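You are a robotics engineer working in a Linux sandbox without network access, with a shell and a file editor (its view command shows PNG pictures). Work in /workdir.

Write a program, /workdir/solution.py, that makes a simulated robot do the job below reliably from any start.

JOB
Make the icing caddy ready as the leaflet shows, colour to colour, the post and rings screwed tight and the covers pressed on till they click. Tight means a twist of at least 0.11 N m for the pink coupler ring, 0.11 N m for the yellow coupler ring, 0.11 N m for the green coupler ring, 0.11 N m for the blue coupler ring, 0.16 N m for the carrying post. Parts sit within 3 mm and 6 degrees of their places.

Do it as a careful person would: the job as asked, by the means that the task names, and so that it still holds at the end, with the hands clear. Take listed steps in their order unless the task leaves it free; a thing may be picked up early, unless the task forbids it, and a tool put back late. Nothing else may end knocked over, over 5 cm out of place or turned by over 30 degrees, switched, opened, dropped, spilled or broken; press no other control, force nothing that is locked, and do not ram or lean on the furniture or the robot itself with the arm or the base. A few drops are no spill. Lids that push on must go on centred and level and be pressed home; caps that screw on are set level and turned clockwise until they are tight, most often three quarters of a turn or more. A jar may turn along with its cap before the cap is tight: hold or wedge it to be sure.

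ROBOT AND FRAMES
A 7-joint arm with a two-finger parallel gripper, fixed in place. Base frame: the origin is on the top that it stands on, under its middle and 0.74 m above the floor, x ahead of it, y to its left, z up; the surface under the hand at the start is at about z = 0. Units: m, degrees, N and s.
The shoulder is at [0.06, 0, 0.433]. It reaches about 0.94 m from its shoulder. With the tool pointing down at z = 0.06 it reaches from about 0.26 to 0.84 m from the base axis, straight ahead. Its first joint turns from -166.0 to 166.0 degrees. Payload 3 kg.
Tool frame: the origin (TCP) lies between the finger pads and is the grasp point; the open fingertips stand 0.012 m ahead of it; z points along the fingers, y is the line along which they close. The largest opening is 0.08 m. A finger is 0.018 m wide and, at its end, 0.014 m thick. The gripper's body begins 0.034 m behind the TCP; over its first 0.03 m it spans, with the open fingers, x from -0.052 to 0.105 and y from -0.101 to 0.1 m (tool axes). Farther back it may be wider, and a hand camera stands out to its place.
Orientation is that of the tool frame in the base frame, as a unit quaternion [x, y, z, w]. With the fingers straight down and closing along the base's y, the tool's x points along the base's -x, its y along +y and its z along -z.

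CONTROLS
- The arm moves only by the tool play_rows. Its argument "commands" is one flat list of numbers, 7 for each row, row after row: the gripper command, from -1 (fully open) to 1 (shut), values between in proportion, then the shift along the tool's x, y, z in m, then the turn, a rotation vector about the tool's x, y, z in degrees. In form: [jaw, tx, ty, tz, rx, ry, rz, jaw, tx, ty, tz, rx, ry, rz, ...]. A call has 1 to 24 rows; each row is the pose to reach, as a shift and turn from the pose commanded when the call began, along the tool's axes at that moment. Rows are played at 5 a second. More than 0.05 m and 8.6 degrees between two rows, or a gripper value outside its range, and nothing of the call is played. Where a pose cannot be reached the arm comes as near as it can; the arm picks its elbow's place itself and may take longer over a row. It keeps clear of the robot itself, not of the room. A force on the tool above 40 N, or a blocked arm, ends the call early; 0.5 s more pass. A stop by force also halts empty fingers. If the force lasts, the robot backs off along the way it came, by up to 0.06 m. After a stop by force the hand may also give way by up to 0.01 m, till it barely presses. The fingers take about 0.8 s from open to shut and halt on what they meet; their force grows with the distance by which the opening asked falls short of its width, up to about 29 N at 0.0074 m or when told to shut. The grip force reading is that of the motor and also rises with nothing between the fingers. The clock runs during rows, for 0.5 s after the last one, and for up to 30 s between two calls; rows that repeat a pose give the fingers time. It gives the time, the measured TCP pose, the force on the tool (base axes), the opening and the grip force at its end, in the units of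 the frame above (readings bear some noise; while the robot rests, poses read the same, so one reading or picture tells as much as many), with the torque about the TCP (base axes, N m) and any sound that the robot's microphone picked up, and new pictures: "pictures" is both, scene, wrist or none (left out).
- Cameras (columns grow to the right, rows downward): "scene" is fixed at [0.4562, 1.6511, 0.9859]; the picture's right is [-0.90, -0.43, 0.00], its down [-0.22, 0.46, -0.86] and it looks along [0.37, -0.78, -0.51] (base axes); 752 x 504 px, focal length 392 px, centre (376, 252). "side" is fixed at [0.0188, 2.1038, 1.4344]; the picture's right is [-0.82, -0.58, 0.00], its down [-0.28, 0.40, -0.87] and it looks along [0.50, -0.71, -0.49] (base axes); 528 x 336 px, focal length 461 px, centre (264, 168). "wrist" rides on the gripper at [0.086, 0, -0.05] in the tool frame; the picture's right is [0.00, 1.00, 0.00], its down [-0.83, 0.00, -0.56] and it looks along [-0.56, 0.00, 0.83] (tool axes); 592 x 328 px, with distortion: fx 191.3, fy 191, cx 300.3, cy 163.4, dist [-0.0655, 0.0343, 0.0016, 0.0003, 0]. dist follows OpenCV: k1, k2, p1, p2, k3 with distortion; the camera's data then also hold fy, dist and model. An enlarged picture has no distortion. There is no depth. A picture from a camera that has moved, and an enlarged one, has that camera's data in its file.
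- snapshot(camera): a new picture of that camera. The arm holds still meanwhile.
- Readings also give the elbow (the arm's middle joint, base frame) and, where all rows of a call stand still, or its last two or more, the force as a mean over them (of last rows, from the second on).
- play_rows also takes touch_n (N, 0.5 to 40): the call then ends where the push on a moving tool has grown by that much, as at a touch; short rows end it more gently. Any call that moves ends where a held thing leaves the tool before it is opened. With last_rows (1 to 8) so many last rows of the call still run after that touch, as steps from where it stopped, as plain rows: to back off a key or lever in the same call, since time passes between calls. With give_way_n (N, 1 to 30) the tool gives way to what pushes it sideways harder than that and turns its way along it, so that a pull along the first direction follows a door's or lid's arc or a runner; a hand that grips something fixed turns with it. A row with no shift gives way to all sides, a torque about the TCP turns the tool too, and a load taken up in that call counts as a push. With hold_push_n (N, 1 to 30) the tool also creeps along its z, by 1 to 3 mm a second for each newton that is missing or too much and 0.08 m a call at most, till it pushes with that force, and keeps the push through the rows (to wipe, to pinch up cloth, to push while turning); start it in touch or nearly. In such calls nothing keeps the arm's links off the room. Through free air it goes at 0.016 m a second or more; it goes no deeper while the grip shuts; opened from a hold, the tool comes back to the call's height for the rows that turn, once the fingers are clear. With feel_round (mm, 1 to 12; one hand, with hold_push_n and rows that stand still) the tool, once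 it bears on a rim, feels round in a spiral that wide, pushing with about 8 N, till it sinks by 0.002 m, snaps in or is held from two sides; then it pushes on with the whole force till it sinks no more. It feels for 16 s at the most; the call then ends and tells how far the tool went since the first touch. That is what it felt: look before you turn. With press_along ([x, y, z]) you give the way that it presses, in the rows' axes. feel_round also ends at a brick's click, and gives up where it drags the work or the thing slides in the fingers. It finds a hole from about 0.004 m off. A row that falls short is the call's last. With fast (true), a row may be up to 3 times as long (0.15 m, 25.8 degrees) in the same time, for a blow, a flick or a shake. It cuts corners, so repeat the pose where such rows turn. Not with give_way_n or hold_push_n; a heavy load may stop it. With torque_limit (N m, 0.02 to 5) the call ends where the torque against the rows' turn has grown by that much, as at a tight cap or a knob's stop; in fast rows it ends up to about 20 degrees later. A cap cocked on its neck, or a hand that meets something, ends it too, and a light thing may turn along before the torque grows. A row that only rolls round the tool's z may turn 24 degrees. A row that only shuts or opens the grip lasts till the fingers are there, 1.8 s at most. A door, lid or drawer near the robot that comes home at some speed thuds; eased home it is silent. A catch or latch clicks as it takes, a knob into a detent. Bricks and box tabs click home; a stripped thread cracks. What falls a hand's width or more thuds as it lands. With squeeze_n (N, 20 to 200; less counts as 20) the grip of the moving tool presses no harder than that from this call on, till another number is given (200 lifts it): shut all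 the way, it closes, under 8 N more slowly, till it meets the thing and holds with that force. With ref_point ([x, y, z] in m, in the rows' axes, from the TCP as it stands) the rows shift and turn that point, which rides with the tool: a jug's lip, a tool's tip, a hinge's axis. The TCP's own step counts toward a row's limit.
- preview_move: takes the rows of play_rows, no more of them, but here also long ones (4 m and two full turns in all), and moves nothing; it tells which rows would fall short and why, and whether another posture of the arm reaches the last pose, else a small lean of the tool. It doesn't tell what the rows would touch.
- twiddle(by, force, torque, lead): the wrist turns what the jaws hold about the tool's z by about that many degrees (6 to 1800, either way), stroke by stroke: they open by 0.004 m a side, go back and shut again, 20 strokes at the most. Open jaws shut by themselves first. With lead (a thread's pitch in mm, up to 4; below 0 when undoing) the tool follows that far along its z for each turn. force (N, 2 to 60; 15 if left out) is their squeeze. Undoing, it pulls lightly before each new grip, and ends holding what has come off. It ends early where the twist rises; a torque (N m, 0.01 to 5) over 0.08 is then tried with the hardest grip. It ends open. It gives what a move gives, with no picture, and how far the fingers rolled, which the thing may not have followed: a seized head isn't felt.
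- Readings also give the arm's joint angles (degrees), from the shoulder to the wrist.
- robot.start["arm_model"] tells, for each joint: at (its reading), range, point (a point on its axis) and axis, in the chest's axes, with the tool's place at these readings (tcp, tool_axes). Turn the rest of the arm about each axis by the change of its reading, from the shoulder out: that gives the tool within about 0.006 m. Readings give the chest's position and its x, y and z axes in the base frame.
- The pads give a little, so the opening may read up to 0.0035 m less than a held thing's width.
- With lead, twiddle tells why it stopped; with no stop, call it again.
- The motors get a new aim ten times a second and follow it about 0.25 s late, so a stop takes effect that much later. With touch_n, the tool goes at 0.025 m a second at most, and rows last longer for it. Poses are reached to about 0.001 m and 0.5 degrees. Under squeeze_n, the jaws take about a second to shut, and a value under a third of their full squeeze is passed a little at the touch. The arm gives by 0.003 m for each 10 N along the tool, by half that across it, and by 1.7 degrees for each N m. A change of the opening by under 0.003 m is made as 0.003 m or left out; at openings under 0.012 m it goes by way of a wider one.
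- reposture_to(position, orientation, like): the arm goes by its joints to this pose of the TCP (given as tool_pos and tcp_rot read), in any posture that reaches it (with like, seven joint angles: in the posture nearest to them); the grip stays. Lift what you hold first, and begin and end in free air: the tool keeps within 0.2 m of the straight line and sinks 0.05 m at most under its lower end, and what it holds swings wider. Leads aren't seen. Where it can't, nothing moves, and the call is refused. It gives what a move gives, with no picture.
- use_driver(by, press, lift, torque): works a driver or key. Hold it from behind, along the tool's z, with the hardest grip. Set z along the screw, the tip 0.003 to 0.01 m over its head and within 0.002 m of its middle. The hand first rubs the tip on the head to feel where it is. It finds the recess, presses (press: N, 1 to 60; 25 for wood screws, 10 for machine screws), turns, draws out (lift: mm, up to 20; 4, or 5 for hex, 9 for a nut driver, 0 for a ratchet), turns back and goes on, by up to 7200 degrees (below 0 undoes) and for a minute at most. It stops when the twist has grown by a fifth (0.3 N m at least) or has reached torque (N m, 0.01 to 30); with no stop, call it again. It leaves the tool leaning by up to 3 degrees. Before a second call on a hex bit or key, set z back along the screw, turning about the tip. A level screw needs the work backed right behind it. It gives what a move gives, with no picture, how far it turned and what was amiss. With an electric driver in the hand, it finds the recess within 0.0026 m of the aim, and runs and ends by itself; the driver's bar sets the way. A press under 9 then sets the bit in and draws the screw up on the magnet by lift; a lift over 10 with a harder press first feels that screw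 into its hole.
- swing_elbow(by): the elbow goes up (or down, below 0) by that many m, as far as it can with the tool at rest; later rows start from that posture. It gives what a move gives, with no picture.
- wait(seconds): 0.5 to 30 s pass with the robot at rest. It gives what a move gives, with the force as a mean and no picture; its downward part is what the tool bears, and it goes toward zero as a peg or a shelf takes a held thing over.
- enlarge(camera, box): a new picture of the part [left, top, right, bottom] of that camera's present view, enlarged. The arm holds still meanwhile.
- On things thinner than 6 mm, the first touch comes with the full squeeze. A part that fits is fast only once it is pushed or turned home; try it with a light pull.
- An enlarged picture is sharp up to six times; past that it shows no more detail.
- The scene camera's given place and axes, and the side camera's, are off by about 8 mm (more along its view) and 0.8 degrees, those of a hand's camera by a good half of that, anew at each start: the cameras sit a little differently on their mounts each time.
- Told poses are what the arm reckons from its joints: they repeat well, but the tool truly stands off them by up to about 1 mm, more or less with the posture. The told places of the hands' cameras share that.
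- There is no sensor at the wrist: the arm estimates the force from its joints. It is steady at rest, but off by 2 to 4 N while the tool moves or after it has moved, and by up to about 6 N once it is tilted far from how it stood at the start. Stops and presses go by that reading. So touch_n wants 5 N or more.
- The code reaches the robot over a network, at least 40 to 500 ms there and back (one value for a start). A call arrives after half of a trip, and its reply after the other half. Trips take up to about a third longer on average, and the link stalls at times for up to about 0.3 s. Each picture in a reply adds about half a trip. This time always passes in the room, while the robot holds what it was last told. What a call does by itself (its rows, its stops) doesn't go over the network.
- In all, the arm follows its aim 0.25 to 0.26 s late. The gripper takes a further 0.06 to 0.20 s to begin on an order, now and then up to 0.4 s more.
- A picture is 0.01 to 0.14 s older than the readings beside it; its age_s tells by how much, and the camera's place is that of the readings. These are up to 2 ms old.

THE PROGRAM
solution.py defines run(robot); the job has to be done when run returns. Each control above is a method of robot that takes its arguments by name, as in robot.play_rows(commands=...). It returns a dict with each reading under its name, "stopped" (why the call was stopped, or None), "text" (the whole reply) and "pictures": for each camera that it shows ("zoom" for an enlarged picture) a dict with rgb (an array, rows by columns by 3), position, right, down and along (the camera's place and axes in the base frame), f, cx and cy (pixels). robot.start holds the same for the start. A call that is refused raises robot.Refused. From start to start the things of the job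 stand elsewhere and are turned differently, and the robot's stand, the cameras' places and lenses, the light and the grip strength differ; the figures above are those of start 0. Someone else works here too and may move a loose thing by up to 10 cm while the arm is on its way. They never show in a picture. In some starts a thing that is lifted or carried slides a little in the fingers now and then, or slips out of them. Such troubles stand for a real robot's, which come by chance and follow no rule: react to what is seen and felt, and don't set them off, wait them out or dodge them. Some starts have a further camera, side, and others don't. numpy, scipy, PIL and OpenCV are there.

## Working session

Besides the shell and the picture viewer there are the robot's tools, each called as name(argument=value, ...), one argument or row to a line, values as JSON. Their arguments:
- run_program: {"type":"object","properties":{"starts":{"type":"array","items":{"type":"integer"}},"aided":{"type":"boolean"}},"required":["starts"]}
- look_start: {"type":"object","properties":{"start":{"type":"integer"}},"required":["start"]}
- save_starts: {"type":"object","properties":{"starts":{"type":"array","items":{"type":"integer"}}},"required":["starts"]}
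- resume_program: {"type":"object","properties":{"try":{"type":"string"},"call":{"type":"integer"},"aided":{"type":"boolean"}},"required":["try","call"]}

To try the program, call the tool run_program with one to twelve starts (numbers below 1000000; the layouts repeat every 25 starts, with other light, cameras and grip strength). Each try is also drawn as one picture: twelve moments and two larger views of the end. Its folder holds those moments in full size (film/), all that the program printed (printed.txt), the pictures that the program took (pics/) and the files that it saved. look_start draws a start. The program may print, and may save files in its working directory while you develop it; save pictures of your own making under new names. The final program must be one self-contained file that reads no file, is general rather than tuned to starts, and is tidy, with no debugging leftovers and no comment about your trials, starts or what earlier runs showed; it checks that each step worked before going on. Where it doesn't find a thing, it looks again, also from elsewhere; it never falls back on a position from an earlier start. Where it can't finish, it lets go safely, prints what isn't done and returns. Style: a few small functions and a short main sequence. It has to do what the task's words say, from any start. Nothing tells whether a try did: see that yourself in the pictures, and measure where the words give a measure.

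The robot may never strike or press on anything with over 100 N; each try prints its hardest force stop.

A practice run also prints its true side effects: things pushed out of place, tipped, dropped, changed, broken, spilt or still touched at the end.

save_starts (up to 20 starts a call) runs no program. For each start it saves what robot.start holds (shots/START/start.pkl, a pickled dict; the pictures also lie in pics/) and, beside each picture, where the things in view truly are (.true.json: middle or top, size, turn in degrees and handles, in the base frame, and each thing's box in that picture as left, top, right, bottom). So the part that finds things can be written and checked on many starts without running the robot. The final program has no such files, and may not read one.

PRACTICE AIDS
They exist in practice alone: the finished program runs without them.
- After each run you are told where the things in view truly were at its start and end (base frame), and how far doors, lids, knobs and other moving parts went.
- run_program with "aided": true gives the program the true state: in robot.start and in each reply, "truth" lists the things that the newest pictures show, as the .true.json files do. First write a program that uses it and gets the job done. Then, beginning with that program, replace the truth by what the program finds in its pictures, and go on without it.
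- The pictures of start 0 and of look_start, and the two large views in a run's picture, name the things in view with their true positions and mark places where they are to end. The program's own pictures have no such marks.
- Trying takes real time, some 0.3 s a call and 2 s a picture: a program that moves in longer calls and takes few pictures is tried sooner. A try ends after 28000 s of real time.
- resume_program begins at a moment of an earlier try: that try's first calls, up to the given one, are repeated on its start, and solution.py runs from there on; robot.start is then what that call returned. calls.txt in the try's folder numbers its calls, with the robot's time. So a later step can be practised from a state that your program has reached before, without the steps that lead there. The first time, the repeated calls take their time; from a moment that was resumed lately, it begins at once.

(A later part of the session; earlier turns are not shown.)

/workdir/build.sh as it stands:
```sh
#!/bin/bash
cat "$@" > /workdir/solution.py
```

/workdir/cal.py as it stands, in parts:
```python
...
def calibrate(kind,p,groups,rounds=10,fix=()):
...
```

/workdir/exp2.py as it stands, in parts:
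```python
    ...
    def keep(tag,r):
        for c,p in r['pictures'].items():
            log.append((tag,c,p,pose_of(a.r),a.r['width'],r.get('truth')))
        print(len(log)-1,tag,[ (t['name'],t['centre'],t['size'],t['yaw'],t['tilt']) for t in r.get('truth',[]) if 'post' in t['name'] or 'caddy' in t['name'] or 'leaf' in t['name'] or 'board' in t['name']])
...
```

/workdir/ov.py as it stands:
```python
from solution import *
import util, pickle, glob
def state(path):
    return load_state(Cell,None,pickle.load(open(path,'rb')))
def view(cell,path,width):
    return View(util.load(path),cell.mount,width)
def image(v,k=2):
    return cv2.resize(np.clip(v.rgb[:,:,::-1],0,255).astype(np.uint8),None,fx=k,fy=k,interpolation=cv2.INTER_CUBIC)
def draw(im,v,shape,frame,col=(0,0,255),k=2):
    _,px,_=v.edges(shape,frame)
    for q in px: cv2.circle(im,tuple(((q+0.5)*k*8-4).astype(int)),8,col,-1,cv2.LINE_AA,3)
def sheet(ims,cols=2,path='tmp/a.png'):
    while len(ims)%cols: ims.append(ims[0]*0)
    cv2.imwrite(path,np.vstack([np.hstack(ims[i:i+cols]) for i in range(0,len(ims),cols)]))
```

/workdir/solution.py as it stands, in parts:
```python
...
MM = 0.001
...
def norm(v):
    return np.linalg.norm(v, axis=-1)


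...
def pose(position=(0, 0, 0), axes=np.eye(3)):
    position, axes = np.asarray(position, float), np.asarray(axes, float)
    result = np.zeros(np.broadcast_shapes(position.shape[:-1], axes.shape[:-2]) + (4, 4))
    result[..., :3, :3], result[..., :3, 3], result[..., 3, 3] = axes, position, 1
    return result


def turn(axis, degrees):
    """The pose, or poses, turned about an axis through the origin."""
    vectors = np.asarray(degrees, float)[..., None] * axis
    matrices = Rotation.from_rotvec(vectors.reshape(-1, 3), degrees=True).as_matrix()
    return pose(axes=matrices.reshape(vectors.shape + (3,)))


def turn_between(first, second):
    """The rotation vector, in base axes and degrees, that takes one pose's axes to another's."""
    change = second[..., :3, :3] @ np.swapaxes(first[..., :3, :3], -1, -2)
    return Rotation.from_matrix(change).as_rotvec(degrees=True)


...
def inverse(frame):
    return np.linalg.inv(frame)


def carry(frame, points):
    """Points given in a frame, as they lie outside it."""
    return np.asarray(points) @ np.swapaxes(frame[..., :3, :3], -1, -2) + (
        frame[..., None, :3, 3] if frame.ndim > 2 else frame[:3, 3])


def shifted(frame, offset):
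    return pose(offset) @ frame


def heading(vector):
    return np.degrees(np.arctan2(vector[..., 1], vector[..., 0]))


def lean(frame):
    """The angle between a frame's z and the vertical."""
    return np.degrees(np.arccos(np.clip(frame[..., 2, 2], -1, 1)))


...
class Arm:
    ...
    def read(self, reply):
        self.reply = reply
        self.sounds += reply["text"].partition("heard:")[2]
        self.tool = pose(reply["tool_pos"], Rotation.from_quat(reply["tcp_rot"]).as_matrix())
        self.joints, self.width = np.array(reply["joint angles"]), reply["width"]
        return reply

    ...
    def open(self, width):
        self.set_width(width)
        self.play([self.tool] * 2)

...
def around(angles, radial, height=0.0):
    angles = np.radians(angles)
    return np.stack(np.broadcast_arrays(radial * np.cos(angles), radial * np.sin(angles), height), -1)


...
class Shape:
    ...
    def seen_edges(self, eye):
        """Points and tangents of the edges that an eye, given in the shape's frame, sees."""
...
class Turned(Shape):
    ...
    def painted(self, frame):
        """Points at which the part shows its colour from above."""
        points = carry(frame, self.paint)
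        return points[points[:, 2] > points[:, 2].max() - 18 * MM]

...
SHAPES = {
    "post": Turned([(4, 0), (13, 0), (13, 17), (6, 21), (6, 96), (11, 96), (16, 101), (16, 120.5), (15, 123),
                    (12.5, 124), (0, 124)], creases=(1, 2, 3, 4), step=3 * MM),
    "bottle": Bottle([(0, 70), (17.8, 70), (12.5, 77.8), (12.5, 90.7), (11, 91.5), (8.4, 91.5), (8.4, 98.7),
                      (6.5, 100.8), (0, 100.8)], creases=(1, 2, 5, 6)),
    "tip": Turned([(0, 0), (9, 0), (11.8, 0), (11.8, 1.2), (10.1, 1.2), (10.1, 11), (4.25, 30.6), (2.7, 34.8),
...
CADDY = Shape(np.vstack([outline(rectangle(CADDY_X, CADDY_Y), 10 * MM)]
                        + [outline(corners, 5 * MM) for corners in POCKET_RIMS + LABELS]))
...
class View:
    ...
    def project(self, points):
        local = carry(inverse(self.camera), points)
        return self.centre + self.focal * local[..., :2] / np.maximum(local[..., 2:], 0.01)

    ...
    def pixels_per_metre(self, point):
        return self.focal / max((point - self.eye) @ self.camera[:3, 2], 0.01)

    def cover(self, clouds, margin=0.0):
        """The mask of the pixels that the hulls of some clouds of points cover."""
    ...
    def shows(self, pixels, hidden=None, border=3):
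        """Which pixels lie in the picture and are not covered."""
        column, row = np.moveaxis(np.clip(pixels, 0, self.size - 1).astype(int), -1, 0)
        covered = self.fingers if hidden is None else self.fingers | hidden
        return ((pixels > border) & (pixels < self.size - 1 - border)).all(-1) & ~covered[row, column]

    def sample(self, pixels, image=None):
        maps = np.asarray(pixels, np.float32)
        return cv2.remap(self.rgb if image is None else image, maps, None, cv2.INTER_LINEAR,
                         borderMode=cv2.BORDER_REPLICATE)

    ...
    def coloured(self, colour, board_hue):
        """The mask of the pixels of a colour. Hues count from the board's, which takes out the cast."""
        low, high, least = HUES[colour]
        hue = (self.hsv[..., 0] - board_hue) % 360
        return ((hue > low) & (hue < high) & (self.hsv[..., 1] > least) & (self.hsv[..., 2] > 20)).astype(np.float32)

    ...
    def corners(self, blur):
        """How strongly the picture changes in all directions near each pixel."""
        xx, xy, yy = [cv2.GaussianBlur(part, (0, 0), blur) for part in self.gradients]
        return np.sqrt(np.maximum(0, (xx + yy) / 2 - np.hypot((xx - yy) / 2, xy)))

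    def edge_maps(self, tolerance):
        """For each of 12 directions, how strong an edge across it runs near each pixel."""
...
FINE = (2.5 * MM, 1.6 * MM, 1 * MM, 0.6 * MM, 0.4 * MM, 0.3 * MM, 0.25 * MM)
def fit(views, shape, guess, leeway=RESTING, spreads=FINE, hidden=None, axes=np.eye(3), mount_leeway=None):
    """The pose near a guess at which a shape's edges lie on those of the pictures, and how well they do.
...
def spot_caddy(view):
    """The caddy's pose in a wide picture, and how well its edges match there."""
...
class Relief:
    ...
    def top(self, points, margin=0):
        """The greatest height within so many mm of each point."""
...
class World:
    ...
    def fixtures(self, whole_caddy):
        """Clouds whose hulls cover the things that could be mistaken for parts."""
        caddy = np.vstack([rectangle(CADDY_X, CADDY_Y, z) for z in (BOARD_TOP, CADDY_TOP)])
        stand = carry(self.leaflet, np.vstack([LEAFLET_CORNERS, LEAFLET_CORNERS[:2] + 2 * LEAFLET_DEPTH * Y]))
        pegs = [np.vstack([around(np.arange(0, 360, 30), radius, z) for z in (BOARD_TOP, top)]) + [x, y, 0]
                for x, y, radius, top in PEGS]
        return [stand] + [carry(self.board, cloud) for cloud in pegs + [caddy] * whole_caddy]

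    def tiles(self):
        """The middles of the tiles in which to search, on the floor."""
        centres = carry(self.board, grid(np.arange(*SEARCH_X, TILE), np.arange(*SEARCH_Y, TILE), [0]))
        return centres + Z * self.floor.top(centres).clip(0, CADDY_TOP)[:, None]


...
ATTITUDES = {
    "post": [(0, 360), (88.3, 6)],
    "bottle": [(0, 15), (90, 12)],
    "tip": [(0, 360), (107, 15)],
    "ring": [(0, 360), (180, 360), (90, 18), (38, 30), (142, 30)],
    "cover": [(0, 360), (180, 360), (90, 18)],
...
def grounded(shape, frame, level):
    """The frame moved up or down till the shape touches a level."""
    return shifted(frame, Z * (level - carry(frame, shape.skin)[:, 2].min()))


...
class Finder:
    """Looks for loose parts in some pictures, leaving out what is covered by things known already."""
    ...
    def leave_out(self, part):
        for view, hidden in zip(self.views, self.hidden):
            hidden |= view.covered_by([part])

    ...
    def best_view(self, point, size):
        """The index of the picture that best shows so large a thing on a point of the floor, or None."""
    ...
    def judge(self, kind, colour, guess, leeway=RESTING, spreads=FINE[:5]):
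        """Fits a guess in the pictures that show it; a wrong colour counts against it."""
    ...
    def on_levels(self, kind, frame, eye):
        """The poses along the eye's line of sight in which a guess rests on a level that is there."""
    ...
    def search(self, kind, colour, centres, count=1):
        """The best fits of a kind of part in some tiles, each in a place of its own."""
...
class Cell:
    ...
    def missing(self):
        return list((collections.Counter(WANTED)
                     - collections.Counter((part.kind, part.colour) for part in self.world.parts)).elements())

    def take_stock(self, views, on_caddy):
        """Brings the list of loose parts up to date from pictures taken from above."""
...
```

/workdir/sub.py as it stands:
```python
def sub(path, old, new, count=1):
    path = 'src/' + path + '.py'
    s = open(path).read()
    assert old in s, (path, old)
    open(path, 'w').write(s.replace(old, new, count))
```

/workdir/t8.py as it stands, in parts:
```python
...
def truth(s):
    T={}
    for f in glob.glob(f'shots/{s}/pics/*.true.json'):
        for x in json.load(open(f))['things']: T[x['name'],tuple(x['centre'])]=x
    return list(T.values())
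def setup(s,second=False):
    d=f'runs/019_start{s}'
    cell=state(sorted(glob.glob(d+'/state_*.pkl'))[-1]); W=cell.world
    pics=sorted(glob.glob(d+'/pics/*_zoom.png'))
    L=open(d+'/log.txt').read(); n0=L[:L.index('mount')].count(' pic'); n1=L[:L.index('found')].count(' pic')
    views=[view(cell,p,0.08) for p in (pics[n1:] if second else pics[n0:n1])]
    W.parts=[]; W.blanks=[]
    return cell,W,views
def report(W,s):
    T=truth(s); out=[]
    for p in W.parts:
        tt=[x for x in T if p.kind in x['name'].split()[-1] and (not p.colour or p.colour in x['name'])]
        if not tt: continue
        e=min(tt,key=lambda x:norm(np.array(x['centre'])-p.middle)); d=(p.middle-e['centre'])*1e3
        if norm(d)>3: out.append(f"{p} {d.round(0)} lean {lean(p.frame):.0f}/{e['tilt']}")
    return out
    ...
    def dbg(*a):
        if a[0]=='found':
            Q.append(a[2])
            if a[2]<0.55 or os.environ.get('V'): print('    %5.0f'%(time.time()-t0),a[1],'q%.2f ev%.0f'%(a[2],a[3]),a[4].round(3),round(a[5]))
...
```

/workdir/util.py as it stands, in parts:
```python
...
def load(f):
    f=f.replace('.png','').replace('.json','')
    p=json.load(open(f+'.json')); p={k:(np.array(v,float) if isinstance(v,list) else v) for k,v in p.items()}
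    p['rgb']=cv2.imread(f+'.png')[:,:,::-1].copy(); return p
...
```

View /workdir/tmp/a.png

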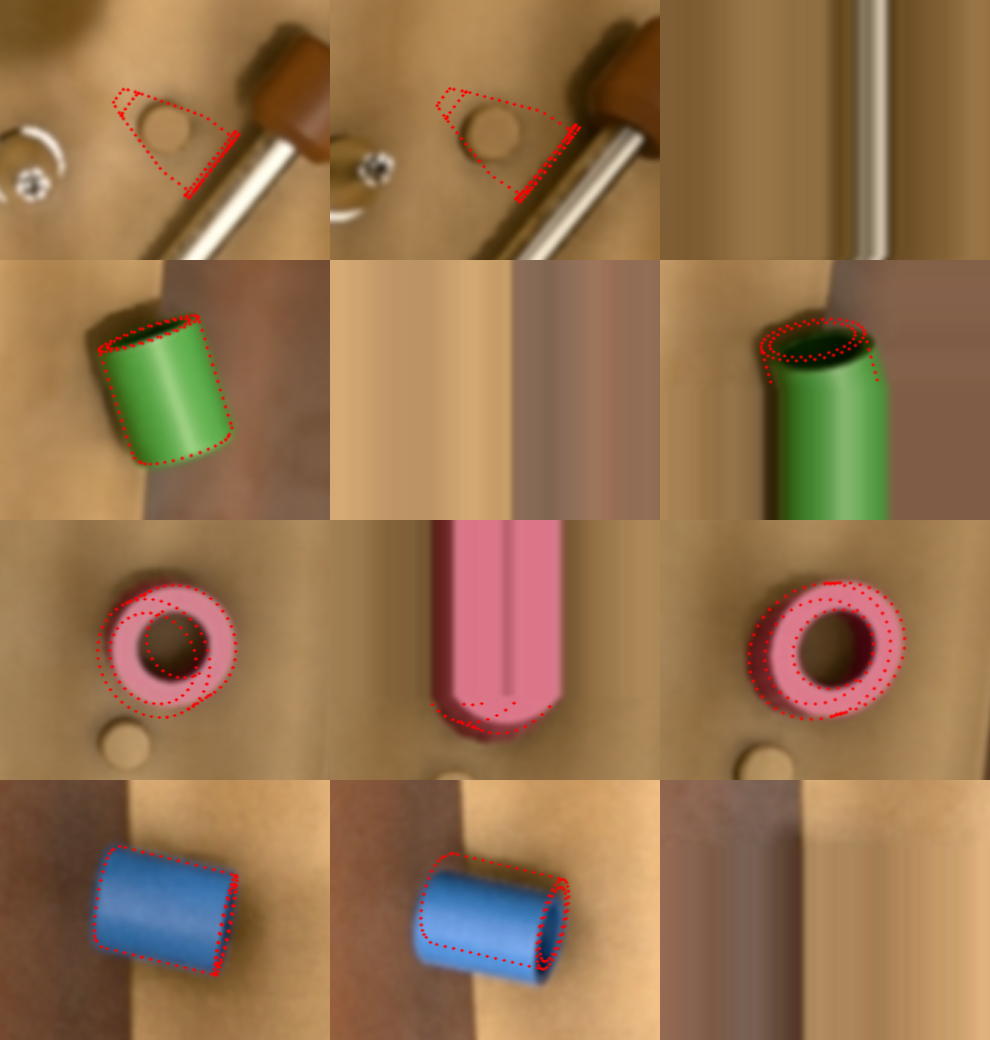

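```bash
cd /workdir && python3 - <<'EOF'
from sub import sub
sub('g_find','''@functools.cache
def resting_poses(kind):
    """The ways in which a part may rest on the level 0 with its middle over the origin."""
    shape, frames = SHAPES[kind], []
    for tilt, step in ATTITUDES[kind]:
        headings = np.arange(0, 90 if kind == "bottle" and not tilt else 360, step)
        frames += [*turn(Z, headings) @ grounded(shape, turn(Y, tilt) @ pose(-shape.middle), 0)]
    return np.array(frames)
''','''@functools.cache
def resting_poses(kind, tilt, step):
    """The ways in which a part may rest at a tilt on the level 0, with its middle over the origin."""
    shape, headings = SHAPES[kind], np.arange(0, 90 if kind == "bottle" and not tilt else 360, step)
    return turn(Z, headings) @ grounded(shape, turn(Y, tilt) @ pose(-shape.middle), 0)


def can_rest(floor, shape, frame):
    """Whether a part that touches a level is borne there and is not sunk in a higher one."""
    skin = carry(frame, shape.skin[::7])
    level, below = skin[:, 2].min(), floor.top(skin)
    sunk = (below - skin[:, 2] > 5 * MM).mean() > 0.08
    propped = floor.top(skin, 4).max() > level + 3 * MM or not 20 < min(lean(frame), 180 - lean(frame)) < 60
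    return (np.abs(below - level) < MM).any() and propped and not sunk
''')
sub('g_find','''        for frame in shifted(resting_poses(kind), centre):
            points, tangents = shape.seen_edges(carry(inverse(frame), view.eye))
            points, tangents = [some[::1 + len(some) // 70] for some in (points, tangents)]
            middle, pixels = carry(frame, shape.middle), view.project(carry(frame, points))
            bins = np.round(heading(view.project(carry(frame, points + MM * tangents)) - pixels) / 15 + 6) % 12
            shifts = view.project(middle + offsets)[:, None] - view.project(middle)
            column, row = np.moveaxis(np.clip(pixels + shifts, 0, view.size - 1).round().astype(int), -1, 0)
            likeness = (self.maps[index][bins.astype(int), row, column] * ~self.hidden[index][row, column]).mean(1)
            if colour:
                likeness *= view.sample(view.project(shape.painted(frame)) + shifts, mask).mean(1) ** 0.5
            found.append((likeness.max(), shifted(frame, offsets[likeness.argmax()]), view.eye))
        return sorted(found, key=lambda guess: -guess[0])[:4]
''','''        for attitude in ATTITUDES[kind]:
            frames = shifted(resting_poses(kind, *attitude), centre)
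            likeness = np.array([self.likeness(index, shape, frame, offsets, mask if colour else None) for frame in frames])
            found += [(likeness[row].max(), shifted(frames[row], offsets[likeness[row].argmax()]), view.eye)
                      for row in np.argsort(-likeness.max(1))[:3]]
        return found

    def likeness(self, index, shape, frame, offsets, paint):
        """How well one picture's edges, and its mask of a colour, agree with a pose at each of some offsets."""
        view = self.views[index]
        points, tangents = shape.seen_edges(carry(inverse(frame), view.eye))
        points, tangents = [some[::1 + len(some) // 70] for some in (points, tangents)]
        middle, pixels = carry(frame, shape.middle), view.project(carry(frame, points))
        bins = np.round(heading(view.project(carry(frame, points + MM * tangents)) - pixels) / 15 + 6) % 12
        shifts = view.project(middle + offsets)[:, None] - view.project(middle)
        column, row = np.moveaxis(np.clip(pixels + shifts, 0, view.size - 1).round().astype(int), -1, 0)
        edges = (self.maps[index][bins.astype(int), row, column] * ~self.hidden[index][row, column]).mean(1)
        return edges if paint is None else edges * view.sample(view.project(shape.painted(frame)) + shifts, paint).mean(1) ** 0.5
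''')
sub('g_find','''            floor = self.world.floor.top(middle + shift + around(np.arange(0, 360, 45), shape.radius))
            if np.abs(floor - level).min() < MM:
''','''            if can_rest(self.world.floor, shape, shifted(frame, shift)):
''')
sub('g_find','''        middles, fits = np.zeros((0, 3)), []
        for likeness, frame, eye in guesses:
            middle = carry(frame, SHAPES[kind].middle)
            if (norm(middles - middle) < 0.02).sum() < 4 and len(middles) < 4 * count + 6:
                middles = np.vstack([middles, middle])
                fits += [self.judge(kind, colour, guess) for guess in self.on_levels(kind, frame, eye)]
''','''        tried, fits = np.zeros((0, 3)), []
        for likeness, frame, eye in guesses:
            key = [*carry(frame, SHAPES[kind].middle)[:2], lean(frame)]
            if (norm(tried - key) < 0.02).sum() < 3 and len(fits) < 6 * count + 12:
                tried = np.vstack([tried, key])
                fits += [self.judge(kind, colour, guess) for guess in self.on_levels(kind, frame, eye)]
''')
EOF
./build.sh src/[a-z]_*.py dev.py; cat > tmp/x.py <<'EOF'
import sys; sys.path.insert(0,'.')
from t8 import *
import solution
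solution.dbg=lambda *a:None
for s in sys.argv[1:]:
    cell,W,views=setup(s); cell.take_stock(views,False); print('start',s,cell.missing(),report(W,s) if s!='12' else '')
    W.parts=[p for p in W.parts if p.kind!='tip']
    F=Finder(views,W,[v.cover(W.fixtures(True),2*MM) for v in views])
    for p in W.parts: F.leave_out(p)
    T=np.array([x['centre'] for x in truth(s) if x['name'].endswith('tip')]); o=[]
    for f in F.search('tip',None,W.tiles(),7):
        m=carry(f.frame,Z*0.0175); g=[]; b=[]
        for v,h in zip(views,F.hidden):
            if v.shows(v.project(m),border=12):
                sc=v.pixels_per_metre(m); g.append(v.sample(v.project(carry(f.frame,[[0,0,0.033]]))[None],v.corners(2*MM*sc)).item())
        o.append('%s%d q%.2f e%.0f g%.2f'%('T' if norm(T-m).min()<0.008 else 'f',lean(f.frame),f.quality,f.evidence,np.mean(g)))
    print('   ',' | '.join(o),flush=True)
EOF
(python3 tmp/x.py 7 3 12 5 6 & python3 tmp/x.py 1 2 4 8 9 10; wait)
```

```text
start 1 [] []
    T0 q0.80 e88 g1.27 | T0 q0.80 e88 g1.29 | T0 q0.74 e80 g1.37 | T106 q0.58 e30 g0.32 | f106 q0.54 e17 g0.17 | f106 q0.53 e15 g0.03 | f107 q0.52 e14 g0.13
start 7 [] []
    T0 q0.72 e109 g1.11 | T0 q0.64 e82 g0.91 | T0 q0.71 e72 g1.16 | T0 q0.65 e60 g0.87 | f106 q0.53 e18 g0.11 | f106 q0.47 e18 g0.06 | f107 q0.50 e12 g0.08
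start 2 [] []
    T0 q0.63 e73 g0.93 | T0 q0.70 e68 g0.85 | T0 q0.66 e60 g0.97 | T0 q0.66 e60 g0.92 | f106 q0.47 e10 g0.14 | f107 q0.44 e5 g0.07 | f107 q0.42 e3 g0.13
start 3 [] ['tip [ 20.  38. -10.] lean 107/0']
    T0 q0.75 e123 g1.12 | T0 q0.74 e77 g1.22 | T0 q0.73 e77 g1.09 | f106 q0.55 e34 g0.08 | f106 q0.52 e30 g0.24 | T106 q0.58 e29 g0.28 | f0 q0.51 e13 g0.35
start 4 [] []
    T0 q0.74 e76 g0.95 | T0 q0.71 e72 g1.18 | T0 q0.79 e46 g1.22 | T107 q0.71 e35 g0.46 | f106 q0.53 e18 g0.04 | f107 q0.54 e16 g0.10 | f106 q0.49 e13 g0.04
start 12 [] 
    T0 q0.68 e95 g1.48 | f0 q0.66 e89 g1.33 | T0 q0.63 e83 g1.53 | T0 q0.71 e70 g1.35 | f106 q0.54 e18 g0.12 | f107 q0.57 e15 g0.15 | f106 q0.53 e15 g0.06
start 8 [] []
    T0 q0.79 e133 g1.47 | T0 q0.81 e94 g1.55 | T0 q0.77 e84 g1.50 | T0 q0.79 e72 g1.63 | f107 q0.53 e16 g0.12 | f106 q0.50 e12 g0.05 | f106 q0.50 e12 g0.12
start 5 [] []
    T0 q0.84 e100 g2.17 | T0 q0.84 e99 g1.98 | T0 q0.79 e89 g2.13 | T0 q0.78 e87 g1.68 | f106 q0.57 e24 g0.22 | f107 q0.59 e19 g0.13 | f107 q0.54 e18 g0.20
start 9 [] []
    T0 q0.81 e144 g1.53 | T0 q0.75 e99 g1.38 | T0 q0.82 e96 g1.36 | T0 q0.77 e84 g1.55 | f107 q0.55 e20 g0.17 | f106 q0.54 e15 g0.10 | f106 q0.49 e11 g0.06
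start 6 [] []
    T0 q0.76 e127 g1.47 | T0 q0.80 e90 g1.29 | T0 q0.80 e87 g1.84 | T0 q0.74 e77 g1.52 | f107 q0.59 e18 g0.22 | f107 q0.53 e17 g0.13 | f107 q0.56 e15 g0.17
start 10 [] []
    T0 q0.67 e92 g1.06 | T0 q0.74 e71 g1.04 | T0 q0.74 e57 g1.11 | T0 q0.83 e50 g1.27 | f107 q0.53 e16 g0.15 | f107 q0.48 e10 g0.10 | f106 q0.48 e9 g0.11
```

```bash
cd /workdir && cat > tmp/x.py <<'EOF'
import sys; sys.path.insert(0,'.')
from t8 import *
import solution
solution.dbg=lambda *a:None
ims=[]; keep=[]
for s in sys.argv[1:]:
    cell,W,views=setup(s); cell.take_stock(views,False)
    W.parts=[p for p in W.parts if p.kind!='tip']
    F=Finder(views,W,[v.cover(W.fixtures(True),2*MM) for v in views])
    for p in W.parts: F.leave_out(p)
    T=np.array([x['centre'] for x in truth(s) if x['name'].endswith('tip')]); o=[]
    for f in F.search('tip',None,W.tiles(),8)[2:]:
        m=carry(f.frame,Z*0.0175); i=F.best_view(m*[1,1,0],0.035); v=views[i]
        im=image(v,3); u=v.project(m)*3; c=cv2.getRectSubPix(im,(220,220),(float(u[0]),float(u[1])))
        t=norm(T-m).min()<0.008
        cv2.putText(c,'%s %s%d q%.2f e%.0f'%(s,'T' if t else 'f',lean(f.frame),f.quality,f.evidence),(2,14),0,0.5,(255,255,255)); ims.append(c); keep.append((s,t,f.frame))
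sheet(ims,6); pickle.dump(keep,open('tmp/tips.pkl','wb'))
EOF
python3 tmp/x.py 1 3 4 5
```

```text
(no output)
```

View /workdir/tmp/a.png

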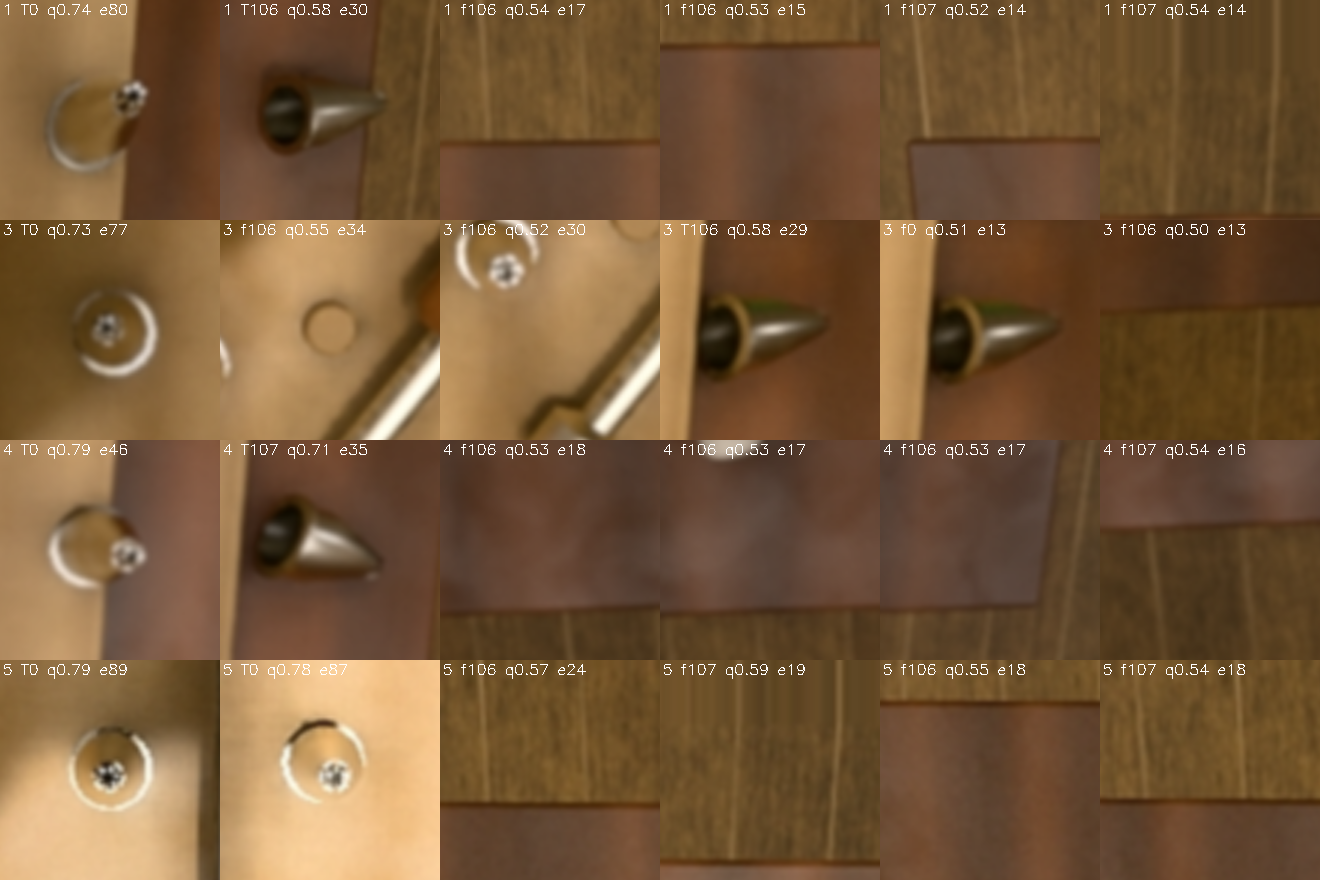

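```bash
cd /workdir && cat > tmp/x.py <<'EOF'
import sys; sys.path.insert(0,'.')
from t8 import *
keep=pickle.load(open('tmp/tips.pkl','rb'))
for s in ('1','3','4','5'):
    cell,W,views=setup(s); C=[[v.corners(b) for b in (2,3,4.5)] for v in views]
    for s_,t,fr in keep:
        if s_!=s: continue
        pts=carry(fr,np.vstack([around(np.arange(0,360,60),r*MM,h*MM) for r,h in((6,3),(5,13),(2,23))])); m=carry(fr,Z*0.0175)
        g=[[v.sample(v.project(pts)[None],c).mean() for c in cs] for v,cs in zip(views,C) if v.shows(v.project(m),border=12)]
        print(s,'T' if t else 'f',round(lean(fr)),np.mean(g,0),np.min(g,0), 'scale',round(views[0].pixels_per_metre(m)))
EOF
python3 tmp/x.py
```

```text
1 T 0 [0.37 0.44 0.51] [0.28 0.36 0.45] scale 1052
1 T 107 [0.43 0.51 0.58] [0.43 0.51 0.58] scale 956
1 f 107 [0.1  0.13 0.17] [0.1  0.13 0.17] scale 722
1 f 107 [0.06 0.06 0.07] [0.06 0.06 0.07] scale 728
1 f 107 [0.12 0.16 0.19] [0.12 0.16 0.19] scale 722
1 f 107 [0.08 0.09 0.09] [0.08 0.09 0.09] scale 718
3 T 0 [0.65 0.75 0.82] [0.63 0.71 0.78] scale 1088
3 f 107 [0.17 0.21 0.25] [0.17 0.2  0.24] scale 1078
3 f 107 [0.06 0.06 0.09] [0.05 0.06 0.09] scale 1075
3 T 107 [0.46 0.57 0.63] [0.46 0.57 0.63] scale 1058
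3 f 0 [0.43 0.56 0.68] [0.43 0.56 0.68] scale 1117
3 f 107 [0.12 0.13 0.14] [0.12 0.13 0.14] scale 1003
4 T 0 [0.53 0.63 0.68] [0.53 0.63 0.68] scale 1141
4 T 107 [0.5  0.64 0.72] [0.5  0.64 0.72] scale 1064
4 f 107 [0.06 0.08 0.09] [0.06 0.08 0.09] scale 1012
4 f 107 [0.04 0.05 0.06] [0.04 0.05 0.06] scale 1011
4 f 107 [0.05 0.06 0.08] [0.05 0.06 0.08] scale 1011
4 f 107 [0.1  0.12 0.15] [0.1  0.12 0.15] scale 1009
5 T 0 [1.12 1.19 1.19] [1.03 1.1  1.13] scale 975
5 T 0 [0.75 0.8  0.81] [0.69 0.77 0.81] scale 1011
5 f 107 [0.13 0.16 0.21] [0.13 0.16 0.21] scale 738
5 f 107 [0.12 0.12 0.12] [0.12 0.12 0.12] scale 735
5 f 107 [0.08 0.09 0.1 ] [0.08 0.09 0.1 ] scale 744
5 f 107 [0.13 0.18 0.22] [0.13 0.18 0.22] scale 738
```

```bash
cd /workdir && python3 - <<'EOF'
from sub import sub
sub('c_shapes','''        self.paint = np.vstack([around(np.arange(0, 360, 30), 0.85 * self.radius, share * self.length)
                                for share in (0.25, 0.75)])
''','''        self.paint = np.vstack([around(np.arange(0, 360, 30), 0.8 * np.interp(height, *self.profile.T[::-1]), height)
                                for height in self.length * np.array([0.25, 0.5, 0.75])])
''')
sub('g_find','''    def mask(self, index, colour, scale):
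        """Where a picture has a part's colour, or the glints of steel."""
        if (index, colour) not in self.masks:
            view = self.views[index]
            mask = view.coloured(colour, self.world.hue) if colour else view.corners(4 * MM * scale) > 0.09
            self.masks[index, colour] = (mask * ~self.hidden[index]).astype(np.float32)
        return self.masks[index, colour]
''','''    def paint(self, index, colour, point):
        """Where a picture has a colour or, with no colour, how much it glints like steel near a point."""
        if (index, colour) not in self.paints:
            view = self.views[index]
            scale = view.pixels_per_metre(point) * MM
            paint = view.coloured(colour, self.world.hue) if colour else view.corners(3 * scale) * scale ** 0.5 / 0.8
            self.paints[index, colour] = (paint.clip(0, 1) * ~self.hidden[index]).astype(np.float32)
        return self.paints[index, colour]
''')
sub('g_find','self.maps, self.masks = {}, {}','self.maps, self.paints = {}, {}')
sub('g_find','''        scale = view.pixels_per_metre(centre)
        mask, found = self.mask(index, colour, scale), []
        if view.sample(view.project(centre + offsets + Z * shape.radius)[None], mask).mean() < 0.04:
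            return []
        if index not in self.maps:
            self.maps[index] = view.edge_maps(1.5 * MM * scale + 0.5)
''','''        paint, found = self.paint(index, colour, centre), []
        shares = view.sample(view.project(centre + offsets + Z * shape.radius)[None], paint)
        if (shares > (0.12 if kind == "post" else 0.3)).mean() < 0.04:
            return []
        if index not in self.maps:
            self.maps[index] = view.edge_maps(1.5 * MM * view.pixels_per_metre(centre) + 0.5)
''')
sub('g_find','offsets, mask if colour else None)','offsets, paint)')
sub('g_find','''        return edges if paint is None else edges * view.sample(view.project(shape.painted(frame)) + shifts, paint).mean(1) ** 0.5
''','''        shares = view.sample(view.project(shape.painted(frame)) + shifts, paint).mean(1)
        return edges if shape is SHAPES["post"] else edges * shares ** 0.5
''')
sub('g_find','''        shares = [view.sample(view.project(shape.painted(found.frame))[None], self.mask(index, colour, 0)).mean()
                  for index, view in zip(indices, views) if colour]
''','''        shares = [view.sample(view.project(shape.painted(found.frame))[None], self.paint(index, colour, middle)).mean()
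                  for index, view in zip(indices, views) if kind != "post"]
        if kind == "tip": dbg("glint", np.array(shares))  #D
''')
EOF
grep -n "profile.T" src/c_shapes.py; ./build.sh src/[a-z]_*.py dev.py; python3 -c "
from solution import *
for k,s in SHAPES.items(): print(k,np.unique(np.round(np.c_[norm(s.paint[:,:2]),s.paint[:,2]]*1e3),axis=0).tolist())"
cat > tmp/x.py <<'EOF'
import sys; sys.path.insert(0,'.')
from t8 import *
import solution
solution.dbg=lambda *a:None
for s in sys.argv[1:]:
    t0=time.time(); cell,W,views=setup(s); cell.take_stock(views,False); print('start',s,cell.missing(),report(W,s) if s!='12' else '',round(time.time()-t0),end='')
    W.parts=[p for p in W.parts if p.kind!='tip']
    F=Finder(views,W,[v.cover(W.fixtures(True),2*MM) for v in views])
    for p in W.parts: F.leave_out(p)
    T=np.array([x['centre'] for x in truth(s) if x['name'].endswith('tip')]); o=[]
    for f in F.search('tip',None,W.tiles(),6)[3:]:
        m=carry(f.frame,Z*0.0175)
        o.append('%s%d q%.2f e%.0f'%('T' if norm(T-m).min()<0.008 else 'f',lean(f.frame),f.quality,f.evidence))
    print('   ',' | '.join(o),flush=True)
EOF
(python3 tmp/x.py 7 3 12 5 6 >tmp/o1 & python3 tmp/x.py 1 2 4 8 9 10; wait; cat tmp/o1)
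```

```text
92:        self.paint = np.vstack([around(np.arange(0, 360, 30), 0.8 * np.interp(height, *self.profile.T[::-1]), height)
post [[5.0, 31.0], [5.0, 62.0], [5.0, 93.0]]
bottle [[22.0, 8.0], [22.0, 28.0], [22.0, 48.0], [22.0, 68.0]]
tip [[4.0, 26.0], [7.0, 17.0], [8.0, 9.0]]
ring [[14.0, 4.0], [14.0, 9.0], [14.0, 13.0]]
cover [[11.0, 9.0], [11.0, 18.0], [11.0, 26.0]]
start 1 [] [] 27    T106 q0.57 e28 | f106 q0.22 e-22 | f107 q0.21 e-22
start 2 [] [] 42    T0 q0.66 e60 | f107 q0.10 e-18 | f0 q0.22 e-20
start 4 [] [] 29    T107 q0.71 e35 | f0 q0.46 e8 | f0 q0.02 e-30
start 8 [] [] 33    T0 q0.79 e72 | f106 q0.04 e-17 | f106 q0.19 e-24
start 9 [] [] 33    T0 q0.77 e84 | f107 q0.30 e-11 | f107 q0.30 e-13
start 10 [] [] 29    T0 q0.83 e49 | f107 q0.19 e-23 | f0 q0.11 e-65
start 7 [] [] 40    T0 q0.67 e63 | f107 q0.20 e-24 | f106 q0.27 e-26
start 3 [] [] 30    T106 q0.58 e29 | f0 q0.51 e13 | f106 q0.42 e4
start 12 []  41    T0 q0.71 e73 | f107 q0.32 e-9 | f106 q0.28 e-14
start 5 [] [] 37    T0 q0.78 e87 | f106 q0.00 e0 | f107 q0.37 e-3
start 6 [] [] 34    T0 q0.74 e76 | f107 q0.21 e-21 | f106 q0.18 e-29
```

```bash
cd /workdir && cat > tmp/x.py <<'EOF'
import sys; sys.path.insert(0,'.')
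from t8 import *
import solution
solution.dbg=lambda *a:None
ims=[]
for s in sys.argv[1:]:
    d=f'runs/019_start{s}'; cell=state(sorted(glob.glob(d+'/state_*.pkl'))[-1]); W=cell.world
    pics=sorted(glob.glob(d+'/pics/*_zoom.png')); L=open(d+'/log.txt').read(); n0=L[:L.index('mount')].count(' pic')
    views=[view(cell,p,0.08) for p in pics[:n0]]
    o=[]
    for v in views[1:]:
        f=fit([v],CADDY,W.caddy,(0.02,0.02,0.00005,0.05,0.05,10)); o.append(f"{((f.frame-W.caddy)[:2,3]*1e3).round(1)} q{f.quality:.2f}")
        if s=='12': im=image(v,1); draw(im,v,CADDY,W.caddy,k=1); ims.append(im)
    T=truth(s); E=[]
    for p in W.parts:
        tt=[x for x in T if p.kind in x['name'].split()[-1] and (not p.colour or p.colour in x['name'])]
        if tt:
            e=min(tt,key=lambda x:norm(np.array(x['centre'])-p.middle)); dd=(p.middle-e['centre'])*1e3
            if norm(dd)<8:E.append(dd)
    print(s,n0,'z %.1f'%(W.caddy[2,3]*1e3),'err',np.median(E,0).round(1),' '.join(o))
sheet(ims,3)
EOF
python3 tmp/x.py 1 2 3 4 5 6 7 8 9 10 12
```

```text
1 6 z 47.1 err [ 0.4  0.2 -0.3] [-0.1  0.2] q0.92 [ 0.1 -0.1] q0.96 [ 0.1 -0.1] q0.92 [-0.1  0.1] q0.95 [ 0.1 -0.1] q0.89
2 6 z 48.4 err [ 1.3  0.7 -0.4] [-0.1  0. ] q0.88 [ 0.3 -0.1] q0.91 [ 0.8 -0.1] q0.89 [-0.3 -0.3] q0.92 [-0.5  0.5] q0.87
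3 6 z 47.6 err [-0.7 -0.2 -0.3] [-0.   0.1] q0.91 [ 0.1 -0.1] q0.94 [0.1 0.1] q0.93 [ 0.  -0.2] q0.94 [-0.2  0.2] q0.91
4 6 z 47.9 err [-0.7  0.2 -0.3] [-0.2  0.1] q0.91 [ 0.  -0.2] q0.94 [0.3 0.2] q0.91 [-0.1 -0.2] q0.94 [0.2 0.2] q0.88
5 6 z 47.4 err [ 0.8  0.8 -0.3] [-0.  -0.1] q0.92 [0. 0.] q0.95 [-0. -0.] q0.95 [ 0. -0.] q0.95 [-0.   0.1] q0.92
6 6 z 46.9 err [-0.9 -0.4 -0.3] [-0.1  0.2] q0.91 [-0.1 -0.1] q0.94 [-0. -0.] q0.94 [0.1 0.1] q0.95 [ 0.3 -0.2] q0.92
7 6 z 46.6 err [-1.  -0.1 -0.3] [ 0.  -0.1] q0.89 [-0.2 -0. ] q0.91 [0.  0.2] q0.91 [-0.  -0.1] q0.93 [0.2 0.1] q0.87
8 6 z 47.4 err [-0.6 -0.4 -0.6] [ 0.1 -0.1] q0.93 [-0.   0.1] q0.95 [-0. -0.] q0.95 [0. 0.] q0.95 [-0.1  0. ] q0.92
9 6 z 47.8 err [-0.1 -0.4 -0.3] [ 0.1 -0.2] q0.92 [0.  0.1] q0.95 [-0.2 -0. ] q0.94 [0.1 0. ] q0.96 [-0.1  0.1] q0.91
10 6 z 47.5 err [ 0.8 -0.  -0.6] [0.  0.1] q0.91 [0.1 0.1] q0.95 [ 0.1 -0.1] q0.92 [ 0. -0.] q0.94 [-0.2 -0. ] q0.89
12 6 z 48.7 err [-1.5  0.8 -0.3] [0.3 0.2] q0.90 [-0.4  0.2] q0.95 [-2.5 -0.3] q0.61 [0.8 0.3] q0.53 [ 0.7 -1.4] q0.87
```

View /workdir/tmp/a.png

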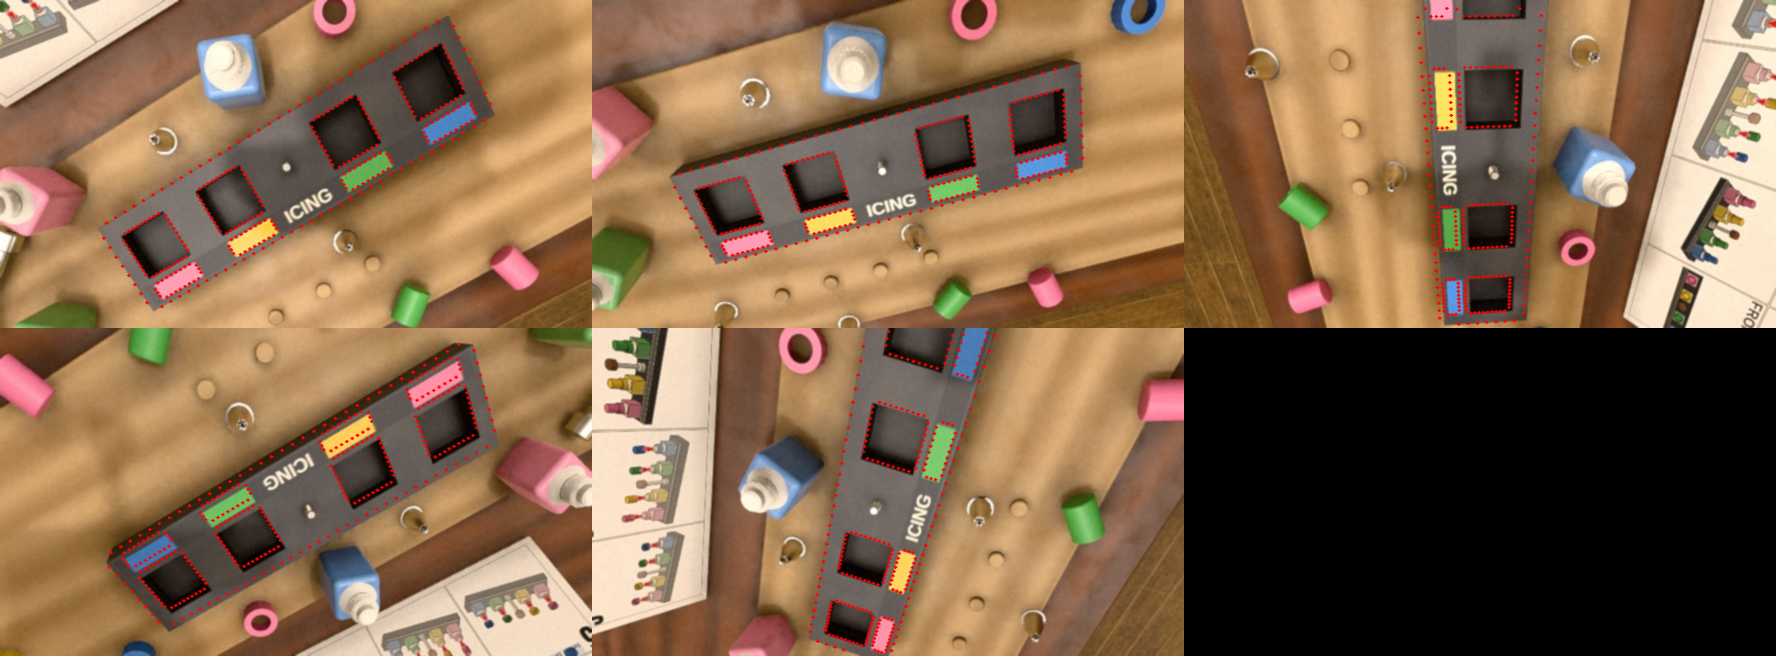

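```bash
cd /workdir && python3 - <<'EOF'
from sub import sub
sub('d_view','''def top_view(view''','''def calibrate(wide, views, guess):
    """The caddy's pose in pictures from several sides; corrects the camera's mount so that they agree."""
    mount, results = wide.mount, []
    for offset in [np.zeros(3), *around(np.arange(0, 720, 80), np.repeat([7 * MM, 13 * MM], [5, 4]))]:
        mount.correction = pose(offset)
        start = fit([wide], CADDY, guess, spreads=(10 * MM, 6 * MM, 3 * MM, 2 * MM)).frame
        found = fit(views, CADDY, start, (0.02, 0.02, 0.005, 0.05, 0.05, 10), (8 * MM, 6 * MM, 4 * MM) + FINE,
                    mount_leeway=(0.005,) * 3 + (0.5,) * 3)
        results.append((found, mount.correction))
        dbg("calibrated", found.quality, mount.correction[:3, 3] * 1e3, turn_between(np.eye(4), mount.correction), found.frame[:3, 3] * 1e3)  #D
        if found.quality > 0.88:
            break
    found, mount.correction = max(results, key=lambda result: result[0].evidence)
    return found.frame


def top_view(view''')
sub('h_cell','''        caddy = fit(views, CADDY, caddy, (0.02, 0.02, 0.005, 0.05, 0.05, 10), (8 * MM, 6 * MM, 4 * MM) + FINE,
                    mount_leeway=(0.005,) * 3 + (0.5,) * 3).frame
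''','''        caddy = calibrate(wide, views, caddy)
''')
EOF
./build.sh src/[a-z]_*.py dev.py; cat > tmp/x.py <<'EOF'
import sys; sys.path.insert(0,'.')
from t8 import *
import solution
solution.dbg=lambda *a:print('  ',*a[1:])
for s in sys.argv[1:]:
    d=f'runs/019_start{s}'; cell=state(sorted(glob.glob(d+'/state_*.pkl'))[-1]); W=cell.world
    pics=sorted(glob.glob(d+'/pics/*_zoom.png')); L=open(d+'/log.txt').read(); n0=L[:L.index('mount')].count(' pic')
    cell.mount.correction=np.eye(4)
    views=[view(cell,p,0.08) for p in pics[:n0]]
    print(s); calibrate(views[0],views[1:],spot_caddy(views[0]).frame)
EOF
python3 tmp/x.py 12 2; tail -12 runs/019_start11/log.txt | sed -E 's/ F .* w80.1//' | cut -c1-260
```

```text
12
   0.6545128090219238 [ 4.38  2.12 -3.1 ] [ 0.65 -0.49 -0.61] [507.47 202.68  48.69]
   0.5905358833514426 [6.51 2.2  1.16] [ 0.61  0.05 -0.64] [507.12 209.48  43.66]
   0.5249470200649354 [3.78 5.24 0.57] [ 0.06 -0.   -0.53] [512.73 209.67  49.06]
   0.6543677700264834 [ 4.41  2.1  -3.12] [ 0.65 -0.5  -0.61] [507.47 202.67  48.69]
   0.9316774178910464 [ 1.32 -4.16 -3.94] [ 0.1  -0.36 -0.19] [505.76 200.65  47.19]
2
   0.8397912852872689 [ 0.95  2.01 -5.02] [ 0.05 -0.25  0.21] [539.82 236.95  48.42]
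   0.6931819827075956 [ 4.69  6.19 -6.14] [ 0.2  -0.36 -0.28] [542.08 239.31  51.2 ]
   0.6933966598330823 [ 4.7   6.19 -6.15] [ 0.2  -0.36 -0.28] [542.08 239.31  51.2 ]
   0.8397609561097155 [ 0.95  2.01 -5.02] [ 0.05 -0.25  0.21] [539.83 236.95  48.42]
   0.8397472021463916 [ 0.95  2.01 -5.02] [ 0.05 -0.25  0.21] [539.82 236.95  48.42]
   0.8397458605478024 [ 0.95  2.01 -5.02] [ 0.05 -0.25  0.21] [539.82 236.95  48.42]
   0.5618783908386324 [ 5.54 10.15 -4.75] [ 0.4  -0.12 -0.78] [544.17 241.33  52.13]
   0.6213768555525379 [-2.81  9.75 -3.13] [ 0.29 -0.29 -0.07] [547.07 234.2   48.99]
   0.5254091117709536 [-2.83 -3.6   1.28] [-0.08 -0.1   0.75] [539.34 236.74  40.52]
   0.8399033364542535 [ 0.94  2.   -5.02] [ 0.05 -0.24  0.21] [539.82 236.95  48.42]
    34 #14 pic
    38 #15 play 17r j-1.00 [-93.7 -35.4 -38. ] [ -2.9  11.4 -61.2]  -> t31.6 [339.7 415.8 399.4] q [  58   -8    1  133  -14   51 -174] mean force: [1.12, -1.52, -1.19]
    40 #16 play 3r j-1.00 [-2.2 -6.2 34.3] [ 0.2 -0.3 -0.4]  -> t32.8 [339.6 415.3 364.9] q [  57   -5    2  136  -15   47 -173] mean force: [-0.33, -1.18, -1.12]
    40 #17 pic
    45 #18 play 24r j-1.00 [-16.2  -0.7 -36.7] [ -4.9  -6.5 115.2]  -> t38.5 [324.7 403.2 399.7] q [ 56  -7   3 131  -9  60 -62] 
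    49 #19 play 23r j-1.00 [-1.5 21.8 -0.6] [ -4.    6.5 111.5]  -> t43.7 [306.4 392.  399.9] q [ 49  -7  11 130  -5  67  48] mean force: [0.14, -0.78, -0.78]
    51 #20 play 3r j-1.00 [-1.   6.8 35.4] [-0.3  0.3  0.1]  -> t44.9 [306.4 391.1 364.5] q [ 48  -5  11 133  -6  61  48] mean force: [-0.91, -2.95, -0.37]
    51 #21 pic
    57 mount [-1.03 -1.41  4.66] [0.09 0.48 0.1 ] {'pink': -0.138, 'yellow': -0.058, 'green': 0.058, 'blue': 0.138} 32.6
    66 #22 play 24r j-1.00 [403.6  58.6  12.6] [  22.6  -10.6 -130.5]  -> t54.0 [-93.  355.  357.3] q [161 -18 -40 143 -26  70  -8] out of reach, approached as far as the arm can: row 24 (row 24: the arm would meet the robot's body; short by 0.008 m and 3.0 de
    67 #23 play 8r j-1.00 [-18.   95.5 -15.6] [  6.6   0.7 -33.9]  -> t54.8 [-92.9 355.  357.3] q [161 -18 -40 143 -26  70  -8] out of reach, approached as far as the arm can: row 1 (row 1: the arm would meet the robot's body; short by 0.025 m and 8.0 degrees)
    67 #24 reposture_to {} REFUSED it found no way there; nothing moved
```

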